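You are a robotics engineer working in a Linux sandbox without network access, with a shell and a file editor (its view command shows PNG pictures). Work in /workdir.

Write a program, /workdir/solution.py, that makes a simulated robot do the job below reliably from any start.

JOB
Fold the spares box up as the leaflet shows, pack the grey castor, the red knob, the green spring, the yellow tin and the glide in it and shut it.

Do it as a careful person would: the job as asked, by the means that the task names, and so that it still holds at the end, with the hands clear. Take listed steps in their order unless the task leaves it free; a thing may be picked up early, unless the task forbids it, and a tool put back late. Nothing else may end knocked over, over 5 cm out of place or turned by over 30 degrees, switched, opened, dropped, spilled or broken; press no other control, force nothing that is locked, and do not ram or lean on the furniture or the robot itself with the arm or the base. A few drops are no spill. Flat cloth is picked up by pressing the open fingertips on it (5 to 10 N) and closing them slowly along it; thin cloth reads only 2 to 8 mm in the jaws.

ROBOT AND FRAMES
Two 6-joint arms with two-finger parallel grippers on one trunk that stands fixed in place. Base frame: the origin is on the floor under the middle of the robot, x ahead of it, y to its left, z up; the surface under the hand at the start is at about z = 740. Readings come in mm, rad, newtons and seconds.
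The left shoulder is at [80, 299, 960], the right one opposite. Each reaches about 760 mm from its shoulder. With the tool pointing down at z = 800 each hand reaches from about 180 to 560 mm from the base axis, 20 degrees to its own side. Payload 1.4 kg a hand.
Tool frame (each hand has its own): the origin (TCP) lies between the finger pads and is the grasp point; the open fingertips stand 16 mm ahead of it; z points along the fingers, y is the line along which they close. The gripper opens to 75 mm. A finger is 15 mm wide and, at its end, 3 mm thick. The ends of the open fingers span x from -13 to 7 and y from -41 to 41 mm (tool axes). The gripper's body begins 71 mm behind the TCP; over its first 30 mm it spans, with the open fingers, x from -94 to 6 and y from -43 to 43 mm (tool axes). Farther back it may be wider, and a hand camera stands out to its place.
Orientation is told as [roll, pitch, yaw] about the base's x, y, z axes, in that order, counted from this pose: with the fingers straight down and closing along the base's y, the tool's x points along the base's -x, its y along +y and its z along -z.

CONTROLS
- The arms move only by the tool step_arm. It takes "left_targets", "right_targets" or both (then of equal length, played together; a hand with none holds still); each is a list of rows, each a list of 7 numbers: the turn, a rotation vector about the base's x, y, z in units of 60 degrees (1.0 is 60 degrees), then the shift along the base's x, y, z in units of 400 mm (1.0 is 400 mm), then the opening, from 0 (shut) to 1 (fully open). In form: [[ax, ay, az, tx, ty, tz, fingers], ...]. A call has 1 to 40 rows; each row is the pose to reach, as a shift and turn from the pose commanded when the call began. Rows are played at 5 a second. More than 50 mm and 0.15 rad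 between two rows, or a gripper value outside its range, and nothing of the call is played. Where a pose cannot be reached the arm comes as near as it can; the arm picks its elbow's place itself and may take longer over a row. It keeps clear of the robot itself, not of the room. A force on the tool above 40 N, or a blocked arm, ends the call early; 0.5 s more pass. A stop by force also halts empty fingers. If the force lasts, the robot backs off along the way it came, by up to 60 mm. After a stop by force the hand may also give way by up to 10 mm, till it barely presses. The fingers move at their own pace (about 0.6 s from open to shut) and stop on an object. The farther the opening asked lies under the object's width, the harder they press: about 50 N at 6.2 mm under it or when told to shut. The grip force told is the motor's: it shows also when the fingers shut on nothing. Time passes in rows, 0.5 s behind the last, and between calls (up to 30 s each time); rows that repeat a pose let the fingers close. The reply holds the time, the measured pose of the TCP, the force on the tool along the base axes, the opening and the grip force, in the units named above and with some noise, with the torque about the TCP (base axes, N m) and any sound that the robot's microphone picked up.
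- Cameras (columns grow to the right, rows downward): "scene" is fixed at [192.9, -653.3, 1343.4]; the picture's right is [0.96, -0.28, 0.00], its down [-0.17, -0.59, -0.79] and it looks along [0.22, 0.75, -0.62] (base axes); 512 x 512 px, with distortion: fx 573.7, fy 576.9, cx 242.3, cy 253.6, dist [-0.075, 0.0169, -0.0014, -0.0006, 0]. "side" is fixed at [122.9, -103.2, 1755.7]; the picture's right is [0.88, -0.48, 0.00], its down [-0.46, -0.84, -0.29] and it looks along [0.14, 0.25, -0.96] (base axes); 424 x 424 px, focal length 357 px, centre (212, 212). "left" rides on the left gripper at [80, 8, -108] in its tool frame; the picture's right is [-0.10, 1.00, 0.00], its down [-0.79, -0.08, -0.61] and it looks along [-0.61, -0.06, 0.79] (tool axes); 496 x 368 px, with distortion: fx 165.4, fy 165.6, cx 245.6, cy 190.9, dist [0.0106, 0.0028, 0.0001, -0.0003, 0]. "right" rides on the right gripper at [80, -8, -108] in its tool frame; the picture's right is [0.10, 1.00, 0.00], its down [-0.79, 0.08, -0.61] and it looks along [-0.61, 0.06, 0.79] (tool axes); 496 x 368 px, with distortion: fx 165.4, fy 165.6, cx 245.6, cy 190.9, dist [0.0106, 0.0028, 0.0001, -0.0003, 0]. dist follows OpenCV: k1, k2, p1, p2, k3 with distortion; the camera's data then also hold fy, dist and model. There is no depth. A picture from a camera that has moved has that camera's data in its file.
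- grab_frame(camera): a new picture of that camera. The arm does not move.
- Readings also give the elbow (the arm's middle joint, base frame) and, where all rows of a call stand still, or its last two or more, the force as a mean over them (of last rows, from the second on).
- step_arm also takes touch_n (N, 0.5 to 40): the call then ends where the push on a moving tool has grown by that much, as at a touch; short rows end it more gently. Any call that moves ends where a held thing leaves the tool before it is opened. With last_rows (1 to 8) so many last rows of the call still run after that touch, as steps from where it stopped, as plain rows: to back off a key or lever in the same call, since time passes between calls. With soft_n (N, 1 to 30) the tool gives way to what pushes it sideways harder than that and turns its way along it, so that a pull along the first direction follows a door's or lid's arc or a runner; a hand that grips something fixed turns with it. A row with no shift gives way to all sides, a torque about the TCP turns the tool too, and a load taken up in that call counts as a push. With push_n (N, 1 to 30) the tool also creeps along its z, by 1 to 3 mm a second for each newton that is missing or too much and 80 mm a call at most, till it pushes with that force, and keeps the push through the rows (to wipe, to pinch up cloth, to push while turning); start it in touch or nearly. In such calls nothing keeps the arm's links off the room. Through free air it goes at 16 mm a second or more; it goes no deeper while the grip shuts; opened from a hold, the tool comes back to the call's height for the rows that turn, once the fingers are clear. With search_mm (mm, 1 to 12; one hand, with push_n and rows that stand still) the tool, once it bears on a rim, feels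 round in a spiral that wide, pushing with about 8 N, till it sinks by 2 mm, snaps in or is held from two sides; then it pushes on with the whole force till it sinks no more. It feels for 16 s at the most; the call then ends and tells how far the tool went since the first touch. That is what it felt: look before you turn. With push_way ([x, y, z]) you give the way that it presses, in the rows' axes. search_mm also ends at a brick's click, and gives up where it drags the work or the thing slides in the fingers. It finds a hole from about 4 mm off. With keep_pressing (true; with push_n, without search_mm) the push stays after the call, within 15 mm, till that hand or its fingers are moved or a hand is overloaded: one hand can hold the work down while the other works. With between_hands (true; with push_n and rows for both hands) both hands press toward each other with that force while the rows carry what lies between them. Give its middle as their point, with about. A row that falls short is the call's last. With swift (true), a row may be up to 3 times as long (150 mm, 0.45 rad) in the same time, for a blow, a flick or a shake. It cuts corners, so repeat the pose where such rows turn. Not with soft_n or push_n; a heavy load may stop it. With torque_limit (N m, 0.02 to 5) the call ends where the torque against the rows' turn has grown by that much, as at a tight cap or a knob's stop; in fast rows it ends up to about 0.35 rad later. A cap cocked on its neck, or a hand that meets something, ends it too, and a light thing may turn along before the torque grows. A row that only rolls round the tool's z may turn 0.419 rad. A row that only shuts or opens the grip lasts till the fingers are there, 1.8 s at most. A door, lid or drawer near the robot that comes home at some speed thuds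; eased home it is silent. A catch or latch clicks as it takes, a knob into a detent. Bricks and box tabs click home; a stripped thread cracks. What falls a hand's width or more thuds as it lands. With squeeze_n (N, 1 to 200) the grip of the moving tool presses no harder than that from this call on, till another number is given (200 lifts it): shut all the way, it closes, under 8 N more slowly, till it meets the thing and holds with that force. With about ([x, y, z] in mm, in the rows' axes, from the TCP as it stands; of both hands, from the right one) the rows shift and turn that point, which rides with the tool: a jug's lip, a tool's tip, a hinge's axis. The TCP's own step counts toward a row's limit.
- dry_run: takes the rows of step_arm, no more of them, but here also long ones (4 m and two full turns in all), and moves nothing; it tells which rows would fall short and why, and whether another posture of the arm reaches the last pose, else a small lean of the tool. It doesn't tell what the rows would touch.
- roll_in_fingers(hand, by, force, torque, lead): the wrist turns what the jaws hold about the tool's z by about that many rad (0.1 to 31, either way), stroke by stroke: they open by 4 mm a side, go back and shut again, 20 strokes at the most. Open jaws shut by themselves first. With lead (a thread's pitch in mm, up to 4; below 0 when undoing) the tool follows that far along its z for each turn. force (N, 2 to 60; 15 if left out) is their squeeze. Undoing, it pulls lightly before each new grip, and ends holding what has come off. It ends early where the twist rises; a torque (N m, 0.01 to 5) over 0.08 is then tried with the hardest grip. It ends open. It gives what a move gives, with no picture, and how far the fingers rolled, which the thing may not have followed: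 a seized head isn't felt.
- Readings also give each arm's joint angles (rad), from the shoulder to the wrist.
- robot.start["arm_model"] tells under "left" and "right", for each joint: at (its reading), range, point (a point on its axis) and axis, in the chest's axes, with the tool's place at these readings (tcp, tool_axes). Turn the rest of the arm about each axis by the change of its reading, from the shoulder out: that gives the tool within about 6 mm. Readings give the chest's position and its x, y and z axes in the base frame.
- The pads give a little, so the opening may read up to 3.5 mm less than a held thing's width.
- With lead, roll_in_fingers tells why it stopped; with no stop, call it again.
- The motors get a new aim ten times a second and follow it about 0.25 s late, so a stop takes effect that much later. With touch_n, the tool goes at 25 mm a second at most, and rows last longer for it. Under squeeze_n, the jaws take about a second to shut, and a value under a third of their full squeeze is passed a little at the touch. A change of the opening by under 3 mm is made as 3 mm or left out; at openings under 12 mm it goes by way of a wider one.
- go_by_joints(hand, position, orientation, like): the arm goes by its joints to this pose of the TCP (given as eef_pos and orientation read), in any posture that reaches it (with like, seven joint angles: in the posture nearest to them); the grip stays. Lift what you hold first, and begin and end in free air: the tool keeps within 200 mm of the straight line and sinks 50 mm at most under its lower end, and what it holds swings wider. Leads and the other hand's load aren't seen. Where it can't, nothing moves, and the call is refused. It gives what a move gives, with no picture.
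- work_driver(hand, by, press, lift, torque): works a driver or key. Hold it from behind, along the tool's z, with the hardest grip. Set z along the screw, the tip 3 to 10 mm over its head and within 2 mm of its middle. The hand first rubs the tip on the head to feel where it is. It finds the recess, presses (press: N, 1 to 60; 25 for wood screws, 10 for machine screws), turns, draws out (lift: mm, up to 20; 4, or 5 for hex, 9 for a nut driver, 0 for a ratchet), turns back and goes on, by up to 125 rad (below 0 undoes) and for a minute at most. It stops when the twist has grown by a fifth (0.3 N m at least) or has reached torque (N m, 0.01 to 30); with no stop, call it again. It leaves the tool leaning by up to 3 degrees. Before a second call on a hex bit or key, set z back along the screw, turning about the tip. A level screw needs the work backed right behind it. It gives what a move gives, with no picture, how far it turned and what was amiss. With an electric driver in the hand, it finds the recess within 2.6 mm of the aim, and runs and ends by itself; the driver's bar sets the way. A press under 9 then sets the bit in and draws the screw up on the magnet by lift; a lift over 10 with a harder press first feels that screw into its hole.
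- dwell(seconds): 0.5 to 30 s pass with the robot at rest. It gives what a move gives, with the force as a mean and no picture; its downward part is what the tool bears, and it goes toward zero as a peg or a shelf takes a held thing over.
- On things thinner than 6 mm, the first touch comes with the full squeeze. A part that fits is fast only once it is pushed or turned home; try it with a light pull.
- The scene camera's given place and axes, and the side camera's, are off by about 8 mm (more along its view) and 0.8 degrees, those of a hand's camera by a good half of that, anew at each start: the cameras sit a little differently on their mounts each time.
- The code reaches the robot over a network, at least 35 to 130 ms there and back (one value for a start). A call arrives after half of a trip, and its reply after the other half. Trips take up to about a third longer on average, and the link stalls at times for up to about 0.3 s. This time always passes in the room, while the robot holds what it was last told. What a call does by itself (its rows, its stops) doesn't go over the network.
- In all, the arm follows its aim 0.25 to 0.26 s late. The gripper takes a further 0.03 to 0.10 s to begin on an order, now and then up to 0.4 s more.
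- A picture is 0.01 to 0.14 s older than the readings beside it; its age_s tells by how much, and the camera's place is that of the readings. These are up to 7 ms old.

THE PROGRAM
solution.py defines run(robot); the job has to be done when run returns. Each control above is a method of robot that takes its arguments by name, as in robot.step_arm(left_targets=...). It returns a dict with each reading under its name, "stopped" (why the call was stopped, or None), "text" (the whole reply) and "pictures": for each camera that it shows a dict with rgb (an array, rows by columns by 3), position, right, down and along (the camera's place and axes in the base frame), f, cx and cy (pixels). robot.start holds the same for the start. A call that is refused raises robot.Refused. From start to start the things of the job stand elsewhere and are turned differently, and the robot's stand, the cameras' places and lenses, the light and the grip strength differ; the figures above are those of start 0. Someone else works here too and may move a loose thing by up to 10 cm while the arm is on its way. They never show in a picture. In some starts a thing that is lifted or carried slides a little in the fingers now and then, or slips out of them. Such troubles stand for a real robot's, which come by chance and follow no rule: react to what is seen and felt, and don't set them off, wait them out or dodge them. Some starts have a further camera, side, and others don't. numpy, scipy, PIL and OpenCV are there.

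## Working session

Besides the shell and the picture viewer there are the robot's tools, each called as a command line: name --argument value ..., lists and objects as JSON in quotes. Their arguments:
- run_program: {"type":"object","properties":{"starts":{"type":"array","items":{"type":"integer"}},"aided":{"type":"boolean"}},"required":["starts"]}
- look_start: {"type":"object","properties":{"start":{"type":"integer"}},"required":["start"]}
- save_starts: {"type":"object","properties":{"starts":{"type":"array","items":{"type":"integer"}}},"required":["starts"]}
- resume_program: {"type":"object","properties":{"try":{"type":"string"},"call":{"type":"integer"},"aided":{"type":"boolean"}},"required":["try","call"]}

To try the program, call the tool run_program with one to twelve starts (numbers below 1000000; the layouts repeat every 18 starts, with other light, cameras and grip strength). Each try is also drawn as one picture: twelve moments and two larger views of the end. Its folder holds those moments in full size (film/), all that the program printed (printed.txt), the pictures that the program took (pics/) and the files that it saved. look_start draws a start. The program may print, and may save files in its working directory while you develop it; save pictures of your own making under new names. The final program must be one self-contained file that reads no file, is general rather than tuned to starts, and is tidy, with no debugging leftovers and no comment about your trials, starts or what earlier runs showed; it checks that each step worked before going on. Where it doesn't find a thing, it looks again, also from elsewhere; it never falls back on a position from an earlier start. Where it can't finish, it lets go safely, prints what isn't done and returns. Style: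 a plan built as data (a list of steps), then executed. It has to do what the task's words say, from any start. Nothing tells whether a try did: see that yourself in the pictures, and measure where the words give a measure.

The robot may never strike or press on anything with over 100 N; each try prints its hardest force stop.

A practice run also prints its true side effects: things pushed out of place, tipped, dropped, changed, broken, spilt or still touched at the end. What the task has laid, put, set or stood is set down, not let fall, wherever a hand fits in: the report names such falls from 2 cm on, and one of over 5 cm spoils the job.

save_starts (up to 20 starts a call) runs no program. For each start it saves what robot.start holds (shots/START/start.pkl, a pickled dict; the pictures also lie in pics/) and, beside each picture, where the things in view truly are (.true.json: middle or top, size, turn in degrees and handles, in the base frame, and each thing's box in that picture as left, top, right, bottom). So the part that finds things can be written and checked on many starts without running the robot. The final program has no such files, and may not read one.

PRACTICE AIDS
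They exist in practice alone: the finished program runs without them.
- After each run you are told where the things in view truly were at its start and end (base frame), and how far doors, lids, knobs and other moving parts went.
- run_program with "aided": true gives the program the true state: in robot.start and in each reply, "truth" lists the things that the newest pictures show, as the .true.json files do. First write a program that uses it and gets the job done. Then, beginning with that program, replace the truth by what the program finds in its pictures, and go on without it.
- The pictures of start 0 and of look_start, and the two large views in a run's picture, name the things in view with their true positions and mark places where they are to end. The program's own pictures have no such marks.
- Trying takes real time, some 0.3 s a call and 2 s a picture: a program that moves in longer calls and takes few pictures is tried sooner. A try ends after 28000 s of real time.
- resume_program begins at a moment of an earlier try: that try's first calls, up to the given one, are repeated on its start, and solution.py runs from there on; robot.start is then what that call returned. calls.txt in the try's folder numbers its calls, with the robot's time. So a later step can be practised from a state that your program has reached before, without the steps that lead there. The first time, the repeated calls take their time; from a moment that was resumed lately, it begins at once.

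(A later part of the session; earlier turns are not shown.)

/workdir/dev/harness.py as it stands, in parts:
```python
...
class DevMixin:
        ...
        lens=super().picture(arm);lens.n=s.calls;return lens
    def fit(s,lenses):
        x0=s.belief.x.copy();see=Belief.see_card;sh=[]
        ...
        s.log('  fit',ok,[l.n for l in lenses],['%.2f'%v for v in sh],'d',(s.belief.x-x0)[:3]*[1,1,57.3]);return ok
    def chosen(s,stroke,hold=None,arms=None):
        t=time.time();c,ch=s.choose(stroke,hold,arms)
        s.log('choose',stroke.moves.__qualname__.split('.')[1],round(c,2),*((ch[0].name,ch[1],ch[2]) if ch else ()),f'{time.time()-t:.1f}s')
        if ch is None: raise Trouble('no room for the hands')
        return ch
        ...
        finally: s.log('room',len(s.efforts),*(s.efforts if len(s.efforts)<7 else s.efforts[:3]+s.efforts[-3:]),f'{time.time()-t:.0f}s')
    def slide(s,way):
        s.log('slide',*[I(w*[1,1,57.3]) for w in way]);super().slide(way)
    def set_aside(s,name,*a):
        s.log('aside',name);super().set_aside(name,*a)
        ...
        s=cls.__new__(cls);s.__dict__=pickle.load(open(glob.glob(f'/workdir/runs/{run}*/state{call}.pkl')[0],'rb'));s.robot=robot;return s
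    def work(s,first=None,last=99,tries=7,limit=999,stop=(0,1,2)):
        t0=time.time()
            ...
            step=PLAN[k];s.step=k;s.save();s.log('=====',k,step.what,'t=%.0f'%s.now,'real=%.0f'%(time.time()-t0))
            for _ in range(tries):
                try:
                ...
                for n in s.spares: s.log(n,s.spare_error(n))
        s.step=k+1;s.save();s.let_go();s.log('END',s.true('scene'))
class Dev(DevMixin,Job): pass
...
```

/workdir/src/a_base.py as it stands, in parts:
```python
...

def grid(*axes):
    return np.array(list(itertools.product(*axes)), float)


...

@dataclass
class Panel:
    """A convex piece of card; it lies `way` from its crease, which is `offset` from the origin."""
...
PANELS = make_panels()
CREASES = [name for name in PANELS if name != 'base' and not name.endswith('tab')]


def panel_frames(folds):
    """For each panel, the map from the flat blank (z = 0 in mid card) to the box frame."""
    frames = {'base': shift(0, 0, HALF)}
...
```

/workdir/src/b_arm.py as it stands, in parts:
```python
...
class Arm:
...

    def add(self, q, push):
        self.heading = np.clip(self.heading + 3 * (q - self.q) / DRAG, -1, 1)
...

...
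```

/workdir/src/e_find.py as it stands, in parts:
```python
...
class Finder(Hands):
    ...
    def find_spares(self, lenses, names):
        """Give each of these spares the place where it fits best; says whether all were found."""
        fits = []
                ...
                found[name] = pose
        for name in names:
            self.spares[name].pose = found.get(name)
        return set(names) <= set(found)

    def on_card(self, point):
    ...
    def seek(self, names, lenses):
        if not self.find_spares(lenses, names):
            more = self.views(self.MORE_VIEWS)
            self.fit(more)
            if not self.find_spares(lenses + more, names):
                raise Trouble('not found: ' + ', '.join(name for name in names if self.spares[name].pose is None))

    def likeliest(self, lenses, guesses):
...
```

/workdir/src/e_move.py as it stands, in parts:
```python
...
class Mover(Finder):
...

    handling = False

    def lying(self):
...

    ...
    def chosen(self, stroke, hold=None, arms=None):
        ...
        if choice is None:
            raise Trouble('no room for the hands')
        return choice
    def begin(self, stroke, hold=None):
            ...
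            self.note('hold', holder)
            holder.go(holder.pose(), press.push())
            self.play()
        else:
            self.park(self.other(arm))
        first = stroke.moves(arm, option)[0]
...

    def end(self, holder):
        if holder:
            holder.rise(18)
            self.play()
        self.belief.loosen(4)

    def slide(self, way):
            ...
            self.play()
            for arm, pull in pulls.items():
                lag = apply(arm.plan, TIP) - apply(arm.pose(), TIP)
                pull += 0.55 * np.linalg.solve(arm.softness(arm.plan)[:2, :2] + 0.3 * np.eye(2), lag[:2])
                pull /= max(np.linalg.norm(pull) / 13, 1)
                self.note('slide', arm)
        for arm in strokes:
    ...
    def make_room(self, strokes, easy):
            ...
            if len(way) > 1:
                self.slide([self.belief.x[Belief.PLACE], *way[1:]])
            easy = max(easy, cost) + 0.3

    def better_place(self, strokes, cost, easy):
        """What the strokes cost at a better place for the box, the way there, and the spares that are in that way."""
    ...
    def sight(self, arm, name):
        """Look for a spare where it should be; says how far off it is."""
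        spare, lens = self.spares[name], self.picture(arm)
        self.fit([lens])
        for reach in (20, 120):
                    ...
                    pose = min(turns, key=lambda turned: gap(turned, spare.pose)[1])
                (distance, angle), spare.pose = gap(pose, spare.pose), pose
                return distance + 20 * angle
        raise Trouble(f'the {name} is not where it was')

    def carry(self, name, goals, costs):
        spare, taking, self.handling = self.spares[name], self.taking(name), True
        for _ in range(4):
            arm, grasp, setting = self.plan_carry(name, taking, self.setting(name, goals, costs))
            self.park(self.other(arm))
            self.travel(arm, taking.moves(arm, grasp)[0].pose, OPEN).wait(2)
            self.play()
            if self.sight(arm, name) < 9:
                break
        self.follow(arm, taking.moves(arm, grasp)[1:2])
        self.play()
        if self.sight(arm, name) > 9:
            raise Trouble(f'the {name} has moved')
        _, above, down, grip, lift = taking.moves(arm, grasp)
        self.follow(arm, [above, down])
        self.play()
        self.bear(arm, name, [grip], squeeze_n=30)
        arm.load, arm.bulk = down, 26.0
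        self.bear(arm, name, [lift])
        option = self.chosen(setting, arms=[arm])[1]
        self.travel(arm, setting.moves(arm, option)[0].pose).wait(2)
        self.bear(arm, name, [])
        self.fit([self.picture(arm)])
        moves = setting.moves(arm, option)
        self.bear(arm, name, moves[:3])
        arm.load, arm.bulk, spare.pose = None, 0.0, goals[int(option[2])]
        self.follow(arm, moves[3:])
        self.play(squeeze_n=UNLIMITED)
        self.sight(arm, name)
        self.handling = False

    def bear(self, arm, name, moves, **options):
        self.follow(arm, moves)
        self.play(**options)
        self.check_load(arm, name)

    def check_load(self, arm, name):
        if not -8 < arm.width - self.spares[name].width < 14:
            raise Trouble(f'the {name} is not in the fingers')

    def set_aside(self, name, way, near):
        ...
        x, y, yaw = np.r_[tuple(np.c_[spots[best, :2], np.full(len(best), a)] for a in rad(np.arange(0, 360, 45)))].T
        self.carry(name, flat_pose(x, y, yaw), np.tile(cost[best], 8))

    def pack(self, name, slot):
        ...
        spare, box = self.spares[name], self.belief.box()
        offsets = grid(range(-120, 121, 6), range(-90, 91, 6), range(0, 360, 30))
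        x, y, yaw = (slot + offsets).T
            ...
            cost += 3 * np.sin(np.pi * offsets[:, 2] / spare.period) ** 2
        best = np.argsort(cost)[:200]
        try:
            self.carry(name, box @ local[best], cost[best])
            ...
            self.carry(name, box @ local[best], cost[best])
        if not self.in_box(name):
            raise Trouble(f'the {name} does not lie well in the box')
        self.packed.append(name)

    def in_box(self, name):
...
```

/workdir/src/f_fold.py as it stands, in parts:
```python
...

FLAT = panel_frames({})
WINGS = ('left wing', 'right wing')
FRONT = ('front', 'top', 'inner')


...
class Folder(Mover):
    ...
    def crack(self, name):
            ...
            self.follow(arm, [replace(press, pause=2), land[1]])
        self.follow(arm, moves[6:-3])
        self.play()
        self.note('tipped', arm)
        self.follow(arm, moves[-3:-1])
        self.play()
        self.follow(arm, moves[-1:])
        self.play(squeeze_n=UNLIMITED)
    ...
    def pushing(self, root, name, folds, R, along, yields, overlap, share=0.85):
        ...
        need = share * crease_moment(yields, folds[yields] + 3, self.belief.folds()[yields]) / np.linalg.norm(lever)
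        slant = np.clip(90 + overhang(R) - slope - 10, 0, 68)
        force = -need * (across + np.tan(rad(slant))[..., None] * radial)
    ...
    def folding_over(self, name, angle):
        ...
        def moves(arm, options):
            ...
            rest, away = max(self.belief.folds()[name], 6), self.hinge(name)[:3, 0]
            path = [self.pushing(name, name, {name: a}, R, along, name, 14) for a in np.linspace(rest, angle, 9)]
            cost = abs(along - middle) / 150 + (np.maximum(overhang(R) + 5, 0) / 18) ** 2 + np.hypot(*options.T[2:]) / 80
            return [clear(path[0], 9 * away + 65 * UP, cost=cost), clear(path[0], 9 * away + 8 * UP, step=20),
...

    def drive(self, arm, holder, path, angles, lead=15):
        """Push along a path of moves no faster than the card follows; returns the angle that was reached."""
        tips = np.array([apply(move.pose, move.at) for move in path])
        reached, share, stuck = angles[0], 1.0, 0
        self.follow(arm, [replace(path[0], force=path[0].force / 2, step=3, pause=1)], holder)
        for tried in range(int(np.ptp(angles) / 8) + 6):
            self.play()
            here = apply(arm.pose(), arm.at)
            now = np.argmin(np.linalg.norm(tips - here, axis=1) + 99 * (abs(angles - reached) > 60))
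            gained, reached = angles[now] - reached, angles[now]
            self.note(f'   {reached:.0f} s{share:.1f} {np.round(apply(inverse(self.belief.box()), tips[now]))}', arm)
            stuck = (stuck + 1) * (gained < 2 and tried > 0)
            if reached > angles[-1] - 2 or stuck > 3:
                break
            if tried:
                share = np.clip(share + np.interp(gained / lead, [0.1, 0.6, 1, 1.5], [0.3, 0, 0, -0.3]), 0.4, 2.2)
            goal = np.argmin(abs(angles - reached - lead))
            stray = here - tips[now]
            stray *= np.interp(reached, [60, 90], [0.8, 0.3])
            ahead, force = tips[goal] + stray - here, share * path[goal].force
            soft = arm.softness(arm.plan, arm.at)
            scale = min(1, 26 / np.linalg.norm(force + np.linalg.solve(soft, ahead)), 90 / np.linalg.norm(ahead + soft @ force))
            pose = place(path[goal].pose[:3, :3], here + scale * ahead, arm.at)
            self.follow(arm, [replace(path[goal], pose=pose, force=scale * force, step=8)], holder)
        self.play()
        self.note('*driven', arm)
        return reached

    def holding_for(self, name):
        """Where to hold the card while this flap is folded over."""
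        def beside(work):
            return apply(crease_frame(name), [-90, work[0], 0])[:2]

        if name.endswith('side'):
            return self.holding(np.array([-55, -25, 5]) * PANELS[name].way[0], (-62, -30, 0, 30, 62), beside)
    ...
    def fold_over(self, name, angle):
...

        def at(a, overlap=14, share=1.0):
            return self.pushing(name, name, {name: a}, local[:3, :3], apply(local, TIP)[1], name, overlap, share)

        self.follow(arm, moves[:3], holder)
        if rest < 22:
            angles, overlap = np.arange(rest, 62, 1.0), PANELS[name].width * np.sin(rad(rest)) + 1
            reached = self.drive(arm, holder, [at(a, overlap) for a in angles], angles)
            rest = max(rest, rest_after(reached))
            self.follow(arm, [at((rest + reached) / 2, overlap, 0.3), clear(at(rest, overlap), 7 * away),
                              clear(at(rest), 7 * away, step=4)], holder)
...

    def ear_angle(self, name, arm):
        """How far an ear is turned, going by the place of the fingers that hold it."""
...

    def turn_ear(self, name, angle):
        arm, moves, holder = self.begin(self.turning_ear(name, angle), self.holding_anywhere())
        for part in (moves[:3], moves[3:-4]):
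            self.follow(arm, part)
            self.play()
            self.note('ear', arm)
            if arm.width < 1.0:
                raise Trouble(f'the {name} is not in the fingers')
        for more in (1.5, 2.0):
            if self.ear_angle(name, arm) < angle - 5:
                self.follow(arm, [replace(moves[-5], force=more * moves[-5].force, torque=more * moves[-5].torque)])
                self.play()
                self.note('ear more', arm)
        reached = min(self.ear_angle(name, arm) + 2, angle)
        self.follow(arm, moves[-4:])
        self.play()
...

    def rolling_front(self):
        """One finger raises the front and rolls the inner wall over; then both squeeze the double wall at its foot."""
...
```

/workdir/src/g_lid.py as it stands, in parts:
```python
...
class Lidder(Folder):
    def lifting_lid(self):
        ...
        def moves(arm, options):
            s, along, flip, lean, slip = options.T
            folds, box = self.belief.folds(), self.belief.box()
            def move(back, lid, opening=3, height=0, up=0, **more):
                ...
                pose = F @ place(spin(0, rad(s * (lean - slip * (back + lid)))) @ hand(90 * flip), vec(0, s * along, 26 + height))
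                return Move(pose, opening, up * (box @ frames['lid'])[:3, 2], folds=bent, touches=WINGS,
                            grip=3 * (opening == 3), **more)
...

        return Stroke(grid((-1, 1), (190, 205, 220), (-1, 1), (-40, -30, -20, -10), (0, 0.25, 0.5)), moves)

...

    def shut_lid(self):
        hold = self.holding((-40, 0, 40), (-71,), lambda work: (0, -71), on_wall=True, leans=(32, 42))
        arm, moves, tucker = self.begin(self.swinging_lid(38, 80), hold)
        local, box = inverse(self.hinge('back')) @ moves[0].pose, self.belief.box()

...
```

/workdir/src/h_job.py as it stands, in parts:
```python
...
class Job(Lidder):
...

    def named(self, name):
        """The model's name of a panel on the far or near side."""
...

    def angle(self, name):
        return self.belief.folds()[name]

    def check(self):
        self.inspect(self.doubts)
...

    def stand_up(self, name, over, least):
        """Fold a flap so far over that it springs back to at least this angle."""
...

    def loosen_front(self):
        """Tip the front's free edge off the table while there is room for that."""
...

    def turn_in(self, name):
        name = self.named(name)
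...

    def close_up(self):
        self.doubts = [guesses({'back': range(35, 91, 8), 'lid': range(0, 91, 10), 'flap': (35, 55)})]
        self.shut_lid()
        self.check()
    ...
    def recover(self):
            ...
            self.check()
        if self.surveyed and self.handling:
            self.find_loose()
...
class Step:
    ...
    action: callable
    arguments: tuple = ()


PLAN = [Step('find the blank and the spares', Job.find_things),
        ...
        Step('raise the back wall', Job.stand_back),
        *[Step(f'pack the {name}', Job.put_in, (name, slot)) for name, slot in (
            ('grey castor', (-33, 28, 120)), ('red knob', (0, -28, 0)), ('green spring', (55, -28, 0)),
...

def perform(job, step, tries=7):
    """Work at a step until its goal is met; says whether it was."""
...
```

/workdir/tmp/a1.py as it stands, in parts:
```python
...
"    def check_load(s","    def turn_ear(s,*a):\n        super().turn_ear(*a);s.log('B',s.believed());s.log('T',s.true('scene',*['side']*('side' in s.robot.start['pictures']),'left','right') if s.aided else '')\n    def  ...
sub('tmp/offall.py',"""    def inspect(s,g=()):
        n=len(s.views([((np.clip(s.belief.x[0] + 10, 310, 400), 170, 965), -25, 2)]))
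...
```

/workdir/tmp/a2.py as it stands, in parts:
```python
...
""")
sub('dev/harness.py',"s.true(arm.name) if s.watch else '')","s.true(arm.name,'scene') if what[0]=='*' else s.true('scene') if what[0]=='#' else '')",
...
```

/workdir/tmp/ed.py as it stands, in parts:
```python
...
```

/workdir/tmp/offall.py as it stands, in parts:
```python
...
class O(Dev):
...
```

```bash
cd /workdir/tmp && cat > p2.py <<'EOF'
from ed import *
A,B,C,D,EF,EM,F,G,H=[n+'.py' for n in 'a_base b_arm c_sight d_plan e_find e_move f_fold g_lid h_job'.split()]
sub(A,'''CREASES = [name for name in PANELS if name != 'base' and not name.endswith('tab')]
''','''CREASES = [name for name in PANELS if name != 'base' and not name.endswith('tab')]
SIDES, WINGS = ('right side', 'left side'), ('right wing', 'left wing')
EARS = tuple(name for name in PANELS if name.endswith('ear'))
FRONT = ('front', 'top', 'inner')
''')
sub(B,'''    def add(self, q, push):''','''    def lag(self):
        return apply(self.plan, self.at) - apply(self.pose(), self.at)

    def force_for(self, offset):
        """The force by which the aim has to change to move the tool's point so far, rather too little than too much."""
        return np.linalg.solve(self.softness(self.plan, self.at) + 0.3 * np.eye(3), offset)

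    def add(self, q, push):''')
sub(A,'''def grid(*axes):''','''def capped(vector, length):
    return vector / max(np.linalg.norm(vector) / length, 1)


def grid(*axes):''')
# ---- move
sub(EM,'''            holder.go(holder.pose(), press.push())
            self.play()
''','''            holder.go(holder.pose(), press.push())
            self.play()
            self.belief.loosen(4)
''','''    def end(self, holder):
        if holder:
            holder.rise(18)
            self.play()
        self.belief.loosen(4)
''','''    def end(self, holder, slack=4):
        if holder:
            holder.rise(18)
            self.play()
        self.belief.loosen(slack)

    def pinch(self, names, options, height, folds={}):
        """Poses in the box frame with the pads on both faces of a panel, the tips this far from its crease.

        An option is the panel's number among the names, the place along its crease, the hand's flip and its lean.
        """
        number, along, flip, lean = options
        frames = panel_frames(self.belief.folds() | folds)
        F = np.array([frames[name] @ crease_frame(name) for name in names])[np.int32(number)] @ rigid(spin(1, np.pi / 2))
        return F @ place(spin(0, rad(lean)) @ hand(90 * flip), vec(0, along, height))

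    def dragging(self, way):
        """A standing side wall is pinched at its top and the box is led along a way of places (x, y, yaw)."""
        standing = [name for name in SIDES if 65 < self.belief.folds()[name] < 105]

        def moves(arm, options):
            def move(box, height, opening=3, **more):
                return Move(box @ self.pinch(standing, options.T, WALL - 20 + height), opening, touches=standing, box=box,
                            grip=3 * (opening == 3), **more)

            start, *places = [self.belief.box(), *[flat_pose(*to) for to in way[1:]]]
            return [move(start, 60, 36, cost=abs(options.T[1]) / 100 + abs(options.T[3]) / 60), move(start, 0, 36, step=12),
                    move(start, 0, pause=3), move(start, 3), *[move(to, 3, step=10) for to in places],
                    move(places[-1], 0, pause=2), move(places[-1], 0, 24, pause=2), move(places[-1], 70, 24, pause=1)]

        return Stroke(grid(range(len(standing)), (-35, 0, 35), (-1, 1), (-30, -15, 0, 15, 30)), moves) if standing else None

    def shift_box(self, way):
        """Drag the box along a way by a wall, or if none can be held, slide it under the fingertips."""
        stroke = self.dragging(way)
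        if stroke is None or self.choose(stroke)[1] is None:
            return self.slide(way)
        arm, moves, _ = self.begin(stroke)
        self.follow(arm, moves[1:3])
        self.play()
        if arm.width < 1.0:
            raise Trouble('the side wall is not in the fingers')
        self.follow(arm, moves[3:-2])
        self.belief.expect(Belief.PLACE, way[-1], [7, 7, 0.05])
        self.play()
        self.note('*dragged', arm)
        self.follow(arm, moves[-2:])
        self.play()
        self.look(arm)
''','''            for arm, pull in pulls.items():
                lag = apply(arm.plan, TIP) - apply(arm.pose(), TIP)
                pull += 0.55 * np.linalg.solve(arm.softness(arm.plan)[:2, :2] + 0.3 * np.eye(2), lag[:2])
                pull /= max(np.linalg.norm(pull) / 13, 1)
''','''            for arm, pull in pulls.items():
                pulls[arm] = capped(pull + 0.55 * arm.force_for(arm.lag() * [1, 1, 0])[:2], 13)
''','''                self.slide([self.belief.x[Belief.PLACE], *way[1:]])''','''                self.shift_box([self.belief.x[Belief.PLACE], *way[1:]])''',
'''Trouble('no room for the hands')''','''NoRoom('no room for the hands')''')
between(EM,'''    def carry(self, name, goals, costs):''','''    def bear(self''','''    def carry(self, name, goals, costs):
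        """Pick a spare up and set it down at the best of these poses."""
        spare, taking, self.handled = self.spares[name], self.taking(name), name
        for _ in range(5):
            arm, grasp, setting = self.plan_carry(name, taking, self.setting(name, goals, costs))
            self.park(self.other(arm))
            self.travel(arm, taking.moves(arm, grasp)[0].pose, OPEN).wait(2)
            self.play()
            if self.sight(arm, name) > 9:
                continue
            self.follow(arm, taking.moves(arm, grasp)[1:2])
            self.play()
            if self.sight(arm, name) < 9:
                break
        else:
            raise Trouble(f'the {name} does not stay where it is seen')
        _, above, down, grip, lift = taking.moves(arm, grasp)
        self.follow(arm, [above, down])
        self.play()
        self.note('down', arm)
        if arm.lag()[2] < -9:
            raise Trouble(f'the fingers do not get down beside the {name}')
        self.bear(arm, name, [grip], squeeze_n=30)
        arm.load, arm.bulk = down, 26.0
        self.bear(arm, name, [lift])
        option = self.chosen(setting, arms=[arm])[1]
        self.travel(arm, setting.moves(arm, option)[0].pose).wait(2)
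        self.bear(arm, name, [])
        self.fit([self.picture(arm)])
        moves = setting.moves(arm, option)
        self.bear(arm, name, moves[:3])
        self.note('*set', arm)
        if arm.lag()[2] < -14:
            raise Trouble(f'the {name} does not get down')
        spare.pose = rigid(p=-arm.lag() * [1, 1, 0]) @ goals[int(option[2])]
        arm.load, arm.bulk = None, 0.0
        self.follow(arm, moves[3:])
        self.play(squeeze_n=UNLIMITED)
        self.handled = None
        return arm

''')
sub(EM,'    handling = False\n','    handled = None\n',
'''        self.carry(name, flat_pose(x, y, yaw), np.tile(cost[best], 8))
''','''        self.sight(self.carry(name, flat_pose(x, y, yaw), np.tile(cost[best], 8)), name)
''','''        spare, lens = self.spares[name], self.picture(arm)
''','''        spare, lens, self.handled = self.spares[name], self.picture(arm), name
''','''                (distance, angle), spare.pose = gap(pose, spare.pose), pose
''','''                (distance, angle), spare.pose, self.handled = gap(pose, spare.pose), pose, None
''','''        spare, taking, self.handled = self.spares[name], self.taking(name), name
''','''        spare, taking = self.spares[name], self.taking(name)
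''','''        _, above, down, grip, lift = taking.moves(arm, grasp)
''','''        self.handled, (_, above, down, grip, lift) = name, taking.moves(arm, grasp)
''','''offsets = grid(range(-120, 121, 6), range(-90, 91, 6), range(0, 360, 30))''','''offsets = grid(range(-120, 121, 8), range(-88, 89, 8), range(0, 360, 30))''',
'''        best = np.argsort(cost)[:200]
''','''        best = np.argsort(cost)[:min(720, np.sum(cost < 25))]
''','''        if not self.in_box(name):
            raise Trouble(f'the {name} does not lie well in the box')
        self.packed.append(name)
''','''        self.packed.append(name)
''')
# ---- fold
sub(F,'''WINGS = ('left wing', 'right wing')
FRONT = ('front', 'top', 'inner')
''','','''        self.follow(arm, moves[6:-3])
        self.play()
        self.note('tipped', arm)
        self.follow(arm, moves[-3:-1])
        self.play()
''','''        self.follow(arm, moves[6:-1])
        self.play()
''','90 + overhang(R) - slope - 10, 0, 68','90 + overhang(R) - slope - 22, 0, 62',
'''self.pushing(name, name, {name: a}, R, along, name, 14)''','''self.pushing(name, name, {name: a}, R, along, name, OVERLAP)''',
'(np.maximum(overhang(R) + 5, 0) / 18) ** 2','(np.maximum(overhang(R) + 12, 0) / 16) ** 2',
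'''FLAT = panel_frames({})
''','''FLAT = panel_frames({})
OVERLAP = 12  # by which the fingertips reach past the edge of a panel that they push
''')
between(F,'''    def drive(self, arm''','''    def holding_for(self''','''    def drive(self, arm, holder, path, angles, lead=15):
        """Push along a path of moves no faster than the card follows; returns the angle that was reached."""
        tips, forces = np.array([apply(move.pose, move.at) for move in path]), np.array([move.force for move in path])
        sizes = np.linalg.norm(forces, axis=1)
        reached, goal, share, stuck, pull = angles[0], 0, 1.0, 0, np.zeros(3)
        self.follow(arm, [replace(path[0], force=forces[0] / 2, step=3, pause=1)], holder)
        for tried in range(int(np.ptp(angles) / 8) + 6):
            self.play()
            here = apply(arm.pose(), arm.at)
            now = np.argmin(np.linalg.norm(tips - here, axis=1) + 99 * (abs(angles - reached) > 60))
            gained, reached, stray = angles[now] - reached, angles[now], here - tips[now]
            self.note(f'   {reached:.0f} s{share:.1f} {np.round(apply(inverse(self.belief.box()), tips[now]))}', arm)
            stuck = (stuck + 1) * (gained < 2 and tried > 0)
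            if reached > angles[-1] - 2 or stuck > 3:
                break
            if tried:
                share = np.clip(share + np.interp(gained / lead, [0.1, 0.6, 1, 1.5], [0.3, 0, 0, -0.3]), 0.4, 2.2)
            if 60 < reached < 100 and gained > lead / 2:
                share = min(share, 0.8)
            if reached > 80:
                pull = capped(pull - 0.5 * arm.force_for(stray), 3.5)
            else:
                pull = min(share - 1, 1) * 2.5 * UP * (share > 1)
            goal, soon = max(goal, np.argmin(abs(angles - reached - lead))), min(now + 4, len(path) - 1)
            ahead = tips[goal] + stray * np.interp(reached, [65, 90], [0.8, 0]) - here
            force, soft = share * sizes[goal] / sizes[soon] * forces[soon] + pull, arm.softness(arm.plan, arm.at)
            scale = min(1, 26 / np.linalg.norm(force + np.linalg.solve(soft, ahead)), 90 / np.linalg.norm(ahead + soft @ force))
            pose = place(path[goal].pose[:3, :3], here + scale * ahead, arm.at)
            self.follow(arm, [replace(path[goal], pose=pose, force=scale * force, step=8)], holder)
        self.play()
        self.note('*driven', arm)
        return reached

''')
sub(F,'def at(a, overlap=14, share=1.0):','def at(a, overlap=OVERLAP, share=1.0):',
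'''        self.follow(arm, moves[:3], holder)
        if rest < 22:
            angles, overlap = np.arange(rest, 62, 1.0), PANELS[name].width * np.sin(rad(rest)) + 1
''','''        self.follow(arm, moves[:3], holder)
        if rest < 30:
            low = max(rest - 6, 6)
            angles, overlap = np.arange(low, 70, 1.0), PANELS[name].width * np.sin(rad(low)) + 1
            self.follow(arm, [clear(at(low, overlap), 7 * away, step=4)], holder)
''')
between(F,'''    def ear_angle(self''','''    def rolling_front(self''','''    def turn_ear(self, name, angle):
        arm, moves, holder = self.begin(self.turning_ear(name, angle), self.holding_anywhere())
        for part in (moves[:3], moves[3:-4]):
            self.follow(arm, part)
            self.play()
            self.note('ear', arm)
            if arm.width < 1.0:
                raise Trouble(f'the {name} is not in the fingers')
        behind = np.degrees(rotvec(arm.plan[:3, :3] @ arm.pose()[:3, :3].T)[2]) * np.sign(moves[-5].torque[2])
        self.follow(arm, moves[-4:])
        self.play()
        self.end(holder, 7)
        self.belief.expect_folds({name: rest_after(angle - 2 - max(behind, 0))}, 3)

''')
between(F,'''    def rolling_front(self''',None,'''    def straddle(self, options, inner, opening, height, down=0, outside=3, **more):
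        """One finger outside the standing front wall and the other on the inner wall, which is folded this far."""
        along, flip, lean = options.T
        R = spin(0, rad(lean)) @ hand(90 * flip)
        pose = self.hinge('front') @ place(R, vec(outside - opening / 2, along, height + stands_out(R, -UP, 4)))
        return Move(pose, opening, -down * UP, folds=dict(zip(FRONT, (90, 90, inner))), touches=AT_FRONT, **{'step': 12} | more)

    def rolling_front(self):
        """One finger raises the front and rolls the inner wall over; then both squeeze the double wall at its foot."""
        span = 52

        def moves(arm, options):
            along, flip, lean = options.T
            away, R = self.hinge('front')[:3, 0], spin(0, rad(lean)) @ hand(90 * flip)
            front, top, inner = rest = [max(self.belief.folds()[name], 0) for name in FRONT]
            straddle, cost = functools.partial(self.straddle, options), abs(along) / 100 + abs(lean) / 25

            def lift(angles, yields='front', overlap=16, share=0.85):
                move = self.pushing('front', 'inner', dict(zip(FRONT, angles)), R, along, yields, overlap, share)
                return replace(move, pose=rigid(p=away * span / 2) @ move.pose, opening=span, touches=AT_FRONT,
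                               at=vec(0, flip * span / 2, TIP[2]), step=16)

            squeeze = [straddle(70, 28, 8), straddle(80, 19, 10), straddle(90, 10, 14, grip=10, pause=4),
                       straddle(90, 26, 8, pause=2), straddle(90, 26, 85)]
            if self.rolled():
                return [straddle(90, 40, 100, outside=12, cost=cost), straddle(90, 40, 30, outside=12), *squeeze]
            first = lift(rest)
            path = [clear(first, 12 * away + 70 * UP, cost=cost), clear(first, 12 * away + 8 * UP, step=20),
                    clear(first, 12 * away, step=4), replace(first, step=4)]
            if front < 15:
                front, low = 22, lift((22, top, inner), overlap=8)
                path += [*[lift((a, top + 7, inner + 6), overlap=8) for a in (8, 18, 30, 42, 54)],
                         lift((36, top + 3, inner + 3), overlap=8, share=0.3), clear(low, 5 * away),
                         clear(lift((22, top, inner)), 5 * away, step=4)]
            return [*path, *[lift((a, top + 7, inner + 6)) for a in np.linspace(front + 8, 90, 6)],
                    *[lift((90, a, max(15, inner)), 'top') for a in (30, 45, 60) if a > top + 7],
                    straddle(0, span, 62, 4, outside=10, pause=1), straddle(25, span, 38, 7, outside=10, pause=1),
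                    straddle(35, 44, 27, 6), straddle(50, 39, 17, 7), straddle(60, 37, 5, 8, pause=1), *squeeze]

        return Stroke(grid((-20, 0, 20), (-1, 1), range(-24, 25, 8)), moves)

    def rolled(self):
        folds = self.belief.folds()
        return folds['front'] > 75 and folds['top'] + folds['inner'] > 150

    def holding_base(self):
        return self.holding((-50, -25, 0, 25, 50), (15, 35, 55), lambda work: (0, 0))

    def sink(self, arm, holder, above, move):
        """Go down to a pose against the spring of the card, in line; if stuck, try again from above and harder."""
        pull = np.zeros(3)
        for harder in (0, 4, 8):
            pull = capped(pull + 0.6 * arm.force_for(arm.lag() * [1, 1, 0]) * [1, 1, 0], 6)
            self.follow(arm, [replace(above, force=above.force + pull), replace(move, force=move.force + pull - harder * UP)], holder)
            self.play()
            self.note('*sunk', arm)
            if arm.lag()[2] > -8:
                return
        raise Trouble('the fingers do not get down beside the front wall')

    def roll_front(self):
        rolled, self.clicks = self.rolled(), 0
        arm, moves, holder = self.begin(self.rolling_front(), self.holding_base())
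        self.follow(arm, moves[:2 if rolled else -9], holder)
        self.play()
        self.note('*over', arm)
        if not rolled:
            self.sink(arm, holder, *moves[-10:-8])
            self.follow(arm, moves[-8:-6], holder)
            self.play()
            self.sink(arm, holder, *moves[-7:-5])
        self.follow(arm, moves[-5:-2], holder)
        self.play()
        self.note('*rolled', arm)
        self.latch(arm, holder, moves[-3])
        self.follow(arm, moves[-2:], holder)
        self.play(squeeze_n=UNLIMITED)
        self.end(holder)
        self.belief.expect_folds(dict.fromkeys(FRONT, 90), 2)

    def latch(self, arm, holder, squeeze):
        pass

    def press_tabs(self, along):
        """Press on the double wall's top, so that the tabs at its foot go into their slots."""
        arm, moves, _ = self.begin(self.holding([along], [-71], None, on_wall=True))
        self.follow(arm, moves)
        arm.wait(3)
        self.play()
        self.note('*pressed', arm)
        arm.rise(40)
        self.play()
        self.end(None)
''')
sub(F,'''OVERLAP = 12''','''AT_FRONT = (*FRONT, 'left tab', 'right tab', 'left front ear', 'right front ear', 'base')
OVERLAP = 12''')
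EOF
python3 p2.py && cd ../src && python3 -c "import h_job"
```

```text
(no output)
```

```bash
cd /workdir/tmp && cat > p3.py <<'EOF'
from ed import *
A,B,C,D,EF,EM,F,G,H=[n+'.py' for n in 'a_base b_arm c_sight d_plan e_find e_move f_fold g_lid h_job'.split()]
between(G,'''            s, along, flip, lean, slip = options.T''','''                return Move(pose, opening, up *''','''            number, along, flip, lean, slip = options.T
            s, folds, box = 1 - 2 * number, self.belief.folds(), self.belief.box()

            def move(back, lid, opening=3, height=0, up=0, **more):
                bent = {'back': back, 'lid': lid}
                frames = panel_frames(folds | bent)
                pose = box @ self.pinch(WINGS, (number, s * along, flip, s * (lean - slip * (back + lid))), 26 + height, bent)
''')
sub(G,'grid((-1, 1), (190, 205, 220)','grid((0, 1), (190, 205, 220)',
'''    def shut_lid(self):
        hold = self.holding((-40, 0, 40), (-71,), lambda work: (0, -71), on_wall=True, leans=(32, 42))
        arm, moves, tucker = self.begin(self.swinging_lid(38, 80), hold)
''','''    def wall_hold(self):
        return self.holding((-40, 0, 40), (-71,), lambda work: (0, -71), on_wall=True, leans=(32, 42))

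    def shut_lid(self):
        arm, moves, tucker = self.begin(self.swinging_lid(38, 80), self.wall_hold())
''')
sub(EM,'''    def better_place(self''','''    def pick(self, names, strokes, easy):
        """The first of these panels whose strokes are easy as things lie, or else the easiest, with room made for it."""
        costs = {}
        for name in names:
            costs[name] = self.effort(functools.partial(strokes, name=name), self.belief.x[Belief.PLACE])
            if costs[name] - 0.6 < easy:
                return name
        name = min(costs, key=costs.get)
        self.make_room(functools.partial(strokes, name=name), easy)
        return name

    def better_place(self''')
sub(EF,'''        for name in names:
            self.spares[name].pose = found.get(name)
        return set(names) <= set(found)
''','''        for name in set(names) & set(found):
            self.spares[name].pose = found[name]
        return [name for name in names if name not in found]
''','''says whether all were found."""''','''returns those that were not found."""''',
'''        if not self.find_spares(lenses, names):
            more = self.views(self.MORE_VIEWS)
            self.fit(more)
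            if not self.find_spares(lenses + more, names):
                raise Trouble('not found: ' + ', '.join(name for name in names if self.spares[name].pose is None))
''','''        if self.find_spares(lenses, names):
            more = self.views(self.MORE_VIEWS)
            self.fit(more)
            if missing := self.find_spares(lenses + more, names):
                raise Trouble('not found: ' + ', '.join(missing))
''')
between(H,'''    def named(self''','''    def angle(self''','')
between(H,'''    def stand_up(self''','''    def loosen_front(self''','''    def stand_up(self, names, over, least):
        """Fold flaps so far over that they spring back to at least this angle."""
        def strokes(job, name):
            cost = job.choose(job.cracking(name))[0] if job.angle(name) < 7 else 0
            job.belief.expect_folds({name: max(job.angle(name), 14)}, 1)
            return cost if cost == np.inf else cost / 2 + job.choose(job.folding_over(name, over), job.holding_for(name))[0]

        if self.short_of(names, least):
            name = self.pick(self.short_of(names, least), strokes, 2.9)
            rest, ears = self.angle(name), [ear for ear in EARS if PANELS[ear].parent == name]
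            angle = min(max(over, rest + 78), 172)
            self.doubts = [guesses({name: np.arange(0, 42 if rest < 7 else rest_after(angle) + 9, 5)}),
                           *[guesses({ear: range(-45, 1, 5)}) for ear in ears]]
            if rest < 7:
                self.crack(name)
            else:
                self.fold_over(name, angle)
            self.check()
        return not self.short_of(names, least)

''')
sub(H,'''    def check(self):''','''    def short_of(self, names, least):
        return sorted((name for name in names if self.angle(name) < least), key=lambda name: self.angle(name) < 7)

    def check(self):''')
between(H,'''    def turn_in(self''','''    def close_up(self''','''    def turn_ears_in(self):
        if self.short_of(EARS, 80):
            name = self.pick(self.short_of(EARS, 80), lambda job, name: job.ear_turn(name)[0], 2.9)
            self.doubts = [guesses({name: range(-45, 94, 8)})]
            self.turn_ear(name, self.ear_turn(name)[1])
        return not self.short_of(EARS, 80)

    def build_front(self):
        self.make_room(lambda job: job.choose(job.rolling_front(), job.holding_base())[0], 2.4)
        self.doubts = [[dict(zip(FRONT, (front, *bends))) for front in range(0, 60, 8)
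                        for bends in ((8, 5), (22, 8), (36, 14), (46, 32), (68, 32))]]
        self.roll_front()
        self.check()
        return self.clicks > 0 and self.rolled()

    def lid_work(self):
        """The cost of the hardest stroke that is still to be made with the lid."""
        costs = []
        if self.angle('back') < 10:
            costs.append(self.choose(self.lifting_lid(), self.tray_hold())[0])
            self.belief.expect_folds({'back': 20}, 1)
        if self.angle('back') < 35 and sum(costs) < np.inf:
            costs.append(self.choose(self.swinging_lid(22, 28), self.tray_hold())[0])
            self.belief.expect_folds({'back': 44, 'lid': 6}, 1)
        if sum(costs) < np.inf:
            costs.append(self.choose(self.swinging_lid(38, 80), self.wall_hold())[0])
        return max(costs)

    def stand_back(self):
        self.make_room(Job.lid_work, 3)
        self.doubts = [guesses({'back': range(0, 70, 5), 'lid': (0, 6, 12)})]
        if self.angle('back') < 10:
            self.lift_lid()
        elif self.angle('back') < 35:
            self.raise_back()
        self.check()
        return self.angle('back') > 35

    def put_in(self, name, slot):
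        self.doubts = ()
        if self.handled:
            self.find_again()
        if name not in self.packed:
            self.pack(name, slot)
        return name in self.packed

''')
sub(H,'''    def close_up(self):
''','''    def close_up(self):
        self.make_room(Job.lid_work, 3.5)
''')
between(H,'''        if self.surveyed and self.handling:''','''@dataclass
class Step''','''        if self.handled:
            self.find_again()

    def find_again(self):
        """Look for the spare that was last handled or missed."""
        lenses = self.views(self.FIRST_VIEWS)
        self.fit(lenses)
        self.seek([self.handled], lenses)
        if self.angle('front') > 80 and self.in_box(self.handled):
            self.packed.append(self.handled)
        self.handled = None


''')
sub(H,'''    arguments: tuple = ()
''','''    arguments: tuple = ()
    tries: int = 5
''','''def perform(job, step, tries=7):''','''def perform(job, step):''','for _ in range(tries):','for _ in range(step.tries):')
between(H,'''        Step('fold the far side wall up\'''','''        *[Step(f'pack the''','''        Step('fold the side walls up', Job.stand_up, (SIDES, 152, 84), 12),
        Step('lift the edge of the front', Job.loosen_front),
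        Step('turn the four ears in', Job.turn_ears_in, tries=14),
        Step('raise the front and roll the inner wall in till its tabs click', Job.build_front, tries=7),
        Step('fold the wings up', Job.stand_up, (WINGS, 168, 87), 12),
        Step('fold the flap up', Job.stand_up, (('flap',), 108, 48), 7),
        Step('raise the back wall', Job.stand_back, tries=7),
''')
# harness
Hn='dev/harness.py'
between(Hn,'''    def fit(s,lenses):''','''    def chosen(s''','''    def adopt(s,lenses,share,belief,poses,least=0.45):
        x0=s.belief.x.copy();ok=super().adopt(lenses,share,belief,poses,least)
        for lens in lenses:
            V=inverse(lens.pose)@s.belief.box()
            cv2.imwrite(f'v{lens.n:03d}.jpg',draw(lens,{k:V@T for k,T in panel_frames(s.belief.folds()).items()}))
        s.log('  fit',ok,[l.n for l in lenses],'%.2f'%share,'d',(s.belief.x-x0)[:3]*[1,1,57.3]);return ok
''')
sub(Hn,"raise Trouble('no room for the hands')","raise NoRoom('no room for the hands')",
'''    def slide(s,way):
        s.log('slide',*[I(w*[1,1,57.3]) for w in way]);super().slide(way)
''','''    def pick(s,names,strokes,easy):
        s.efforts=[];t=time.time();n=super().pick(names,strokes,easy);s.log('pick',n,*s.efforts[:4],f'{time.time()-t:.0f}s');return n
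    def shift_box(s,way):
        s.log('shift',*[I(w*[1,1,57.3]) for w in way]);super().shift_box(way)
    def slide(s,way):
        s.log('slide');super().slide(way)
''','for _ in range(tries):','for _ in range(min(tries,step.tries)):','tries=7,limit','tries=99,limit','stop=(0,1,2)','stop=(0,1)',
"s.log('END',s.true('scene'))","s.log('END','t=%.0f'%s.now,'real=%.0f'%(time.time()-t0),'cpu=%.0f'%time.process_time(),s.true('scene'))")
O='tmp/offall.py'
sub(O,'''    def ear_angle(s,*a): return 170
''','''    def sink(s,arm,holder,*m): s.follow(arm,m,holder);s.play()
''',"a.told=chain(a.side,a.aim_joints(a.q,a.push*0,a.at))[2]","a.told=chain(a.side,a.q-a.calibration[:6]-a.yielding(a.q,a.push,a.at)[0])[2]",'tries=3,','')
EOF
python3 p3.py && cd .. && export OMP_NUM_THREADS=1 OPENBLAS_NUM_THREADS=1 && (python3 tmp/offall.py 0,2,4,6,8,10,12,14,16 > tmp/o0.txt 2>&1 & python3 tmp/offall.py 1,3,5,7,9,11,13,15,17 > tmp/o1.txt 2>&1; wait); grep -h -E '####|shift|slide|aside|TROUBLE|CRASH|FAILED|END' tmp/o0.txt tmp/o1.txt | cut -c1-150
```

```text
Still running in the background as job /tmp/bash_jobs.1000/0c9251c87404 (pid 9546).
```

```bash
cd /workdir; grep -h -E '####|shift|slide|aside|TROUBLE|CRASH|FAILED|END' tmp/o0.txt tmp/o1.txt | cut -c1-150
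```

```text
##### 0
0 aside red knob
0 aside green spring
0 shift [341  47 -12] [405 -15  -7]
0 shift [405 -15  -7] [405 -15   7]
0 aside yellow tin
0 TROUBLE no hand can carry the yellow tin there ['put_in:112', 'pack:389', 'carry:311', 'plan_carry:45', 'plan_carry:289']
0 aside yellow tin
0 TROUBLE no hand can carry the yellow tin there ['put_in:112', 'pack:389', 'carry:311', 'plan_carry:45', 'plan_carry:289']
0 aside yellow tin
0 TROUBLE no hand can carry the yellow tin there ['put_in:112', 'pack:389', 'carry:311', 'plan_carry:45', 'plan_carry:289']
0 aside yellow tin
0 TROUBLE no hand can carry the yellow tin there ['put_in:112', 'pack:389', 'carry:311', 'plan_carry:45', 'plan_carry:289']
0 aside yellow tin
0 TROUBLE no hand can carry the yellow tin there ['put_in:112', 'pack:389', 'carry:311', 'plan_carry:45', 'plan_carry:289']
0 FAILED
0 END t=1234 real=127 cpu=125 0 0 None
##### 2
0 shift [325 -40  -9] [405 -55   7]
0 shift [405 -55   7] [405 -55   0]
0 aside yellow tin
0 TROUBLE no hand can carry the yellow tin there ['put_in:112', 'pack:389', 'carry:311', 'plan_carry:45', 'plan_carry:289']
0 aside yellow tin
0 TROUBLE no hand can carry the yellow tin there ['put_in:112', 'pack:389', 'carry:311', 'plan_carry:45', 'plan_carry:289']
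0 aside yellow tin
0 TROUBLE no hand can carry the yellow tin there ['put_in:112', 'pack:389', 'carry:311', 'plan_carry:45', 'plan_carry:289']
0 aside yellow tin
0 TROUBLE no hand can carry the yellow tin there ['put_in:112', 'pack:389', 'carry:311', 'plan_carry:45', 'plan_carry:289']
0 aside yellow tin
0 TROUBLE no hand can carry the yellow tin there ['put_in:112', 'pack:389', 'carry:311', 'plan_carry:45', 'plan_carry:289']
0 FAILED
0 END t=1140 real=118 cpu=242 0 0 None
##### 4
0 aside red knob
0 shift [380 -38   2] [405 -55   7]
0 shift [405 -55   7] [405 -15   0]
0 END t=1053 real=120 cpu=360 0 0 None
##### 6
0 aside yellow tin
0 aside glide
0 shift [ 499 -163   -2] [405 -55  -7]
0 shift [405 -55  -7] [405 -15   7]
0 END t=1096 real=108 cpu=467 0 0 None
##### 8
0 shift [444 -48 -14] [405 -55  -7]
0 aside glide
0 shift [405 -55  -7] [405 -15   7]
##### 1
0 aside green spring
0 shift [343 -37  25] [405 -95  14]
0 aside glide
0 shift [405 -95  14] [385 -15   7]
0 shift [385 -15   7] [385 -15  14]
0 shift [385 -15  14] [405 -55   0]
0 aside yellow tin
0 TROUBLE no hand can carry the yellow tin there ['put_in:112', 'pack:389', 'carry:311', 'plan_carry:45', 'plan_carry:289']
0 aside yellow tin
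0 TROUBLE no hand can carry the yellow tin there ['put_in:112', 'pack:389', 'carry:311', 'plan_carry:45', 'plan_carry:289']
0 aside yellow tin
0 TROUBLE no hand can carry the yellow tin there ['put_in:112', 'pack:389', 'carry:311', 'plan_carry:45', 'plan_carry:289']
0 aside yellow tin
0 TROUBLE no hand can carry the yellow tin there ['put_in:112', 'pack:389', 'carry:311', 'plan_carry:45', 'plan_carry:289']
0 aside yellow tin
0 TROUBLE no hand can carry the yellow tin there ['put_in:112', 'pack:389', 'carry:311', 'plan_carry:45', 'plan_carry:289']
0 FAILED
0 END t=1225 real=137 cpu=135 0 0 None
##### 3
0 aside yellow tin
0 shift [379 -30  -9] [405 -15   7]
0 shift [405 -15   7] [425 -15   7]
0 shift [425 -15   7] [405 -15  14]
0 aside yellow tin
0 TROUBLE no hand can carry the yellow tin there ['put_in:112', 'pack:389', 'carry:311', 'plan_carry:45', 'plan_carry:289']
0 aside yellow tin
0 TROUBLE no hand can carry the yellow tin there ['put_in:112', 'pack:389', 'carry:311', 'plan_carry:45', 'plan_carry:289']
0 aside yellow tin
0 TROUBLE no hand can carry the yellow tin there ['put_in:112', 'pack:389', 'carry:311', 'plan_carry:45', 'plan_carry:289']
0 aside yellow tin
0 TROUBLE no hand can carry the yellow tin there ['put_in:112', 'pack:389', 'carry:311', 'plan_carry:45', 'plan_carry:289']
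0 aside yellow tin
0 TROUBLE no hand can carry the yellow tin there ['put_in:112', 'pack:389', 'carry:311', 'plan_carry:45', 'plan_carry:289']
0 FAILED
0 END t=1238 real=129 cpu=263 0 0 None
##### 5
0 aside green spring
0 aside glide
0 shift [323 -19 -24] [405 -15  14]
0 shift [405 -15  14] [405 -15   0]
0 aside yellow tin
0 TROUBLE no hand can carry the yellow tin there ['put_in:112', 'pack:389', 'carry:311', 'plan_carry:45', 'plan_carry:289']
0 aside yellow tin
0 TROUBLE no hand can carry the yellow tin there ['put_in:112', 'pack:389', 'carry:311', 'plan_carry:45', 'plan_carry:289']
0 aside yellow tin
0 TROUBLE no hand can carry the yellow tin there ['put_in:112', 'pack:389', 'carry:311', 'plan_carry:45', 'plan_carry:289']
0 aside yellow tin
0 TROUBLE no hand can carry the yellow tin there ['put_in:112', 'pack:389', 'carry:311', 'plan_carry:45', 'plan_carry:289']
0 aside yellow tin
0 TROUBLE no hand can carry the yellow tin there ['put_in:112', 'pack:389', 'carry:311', 'plan_carry:45', 'plan_carry:289']
0 FAILED
0 END t=1208 real=116 cpu=377 0 0 None
##### 7
0 aside yellow tin
0 aside glide
0 shift [ 409 -158   -7] [405 -15   0]
0 shift [405 -15   0] [405 -15   7]
0 END t=1065 real=116 cpu=491 0 0 None
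##### 9
0 aside grey castor
0 aside green spring
0 aside yellow tin
0 aside glide
0 shift [ 378 -168    4] [425 -15   0]
```

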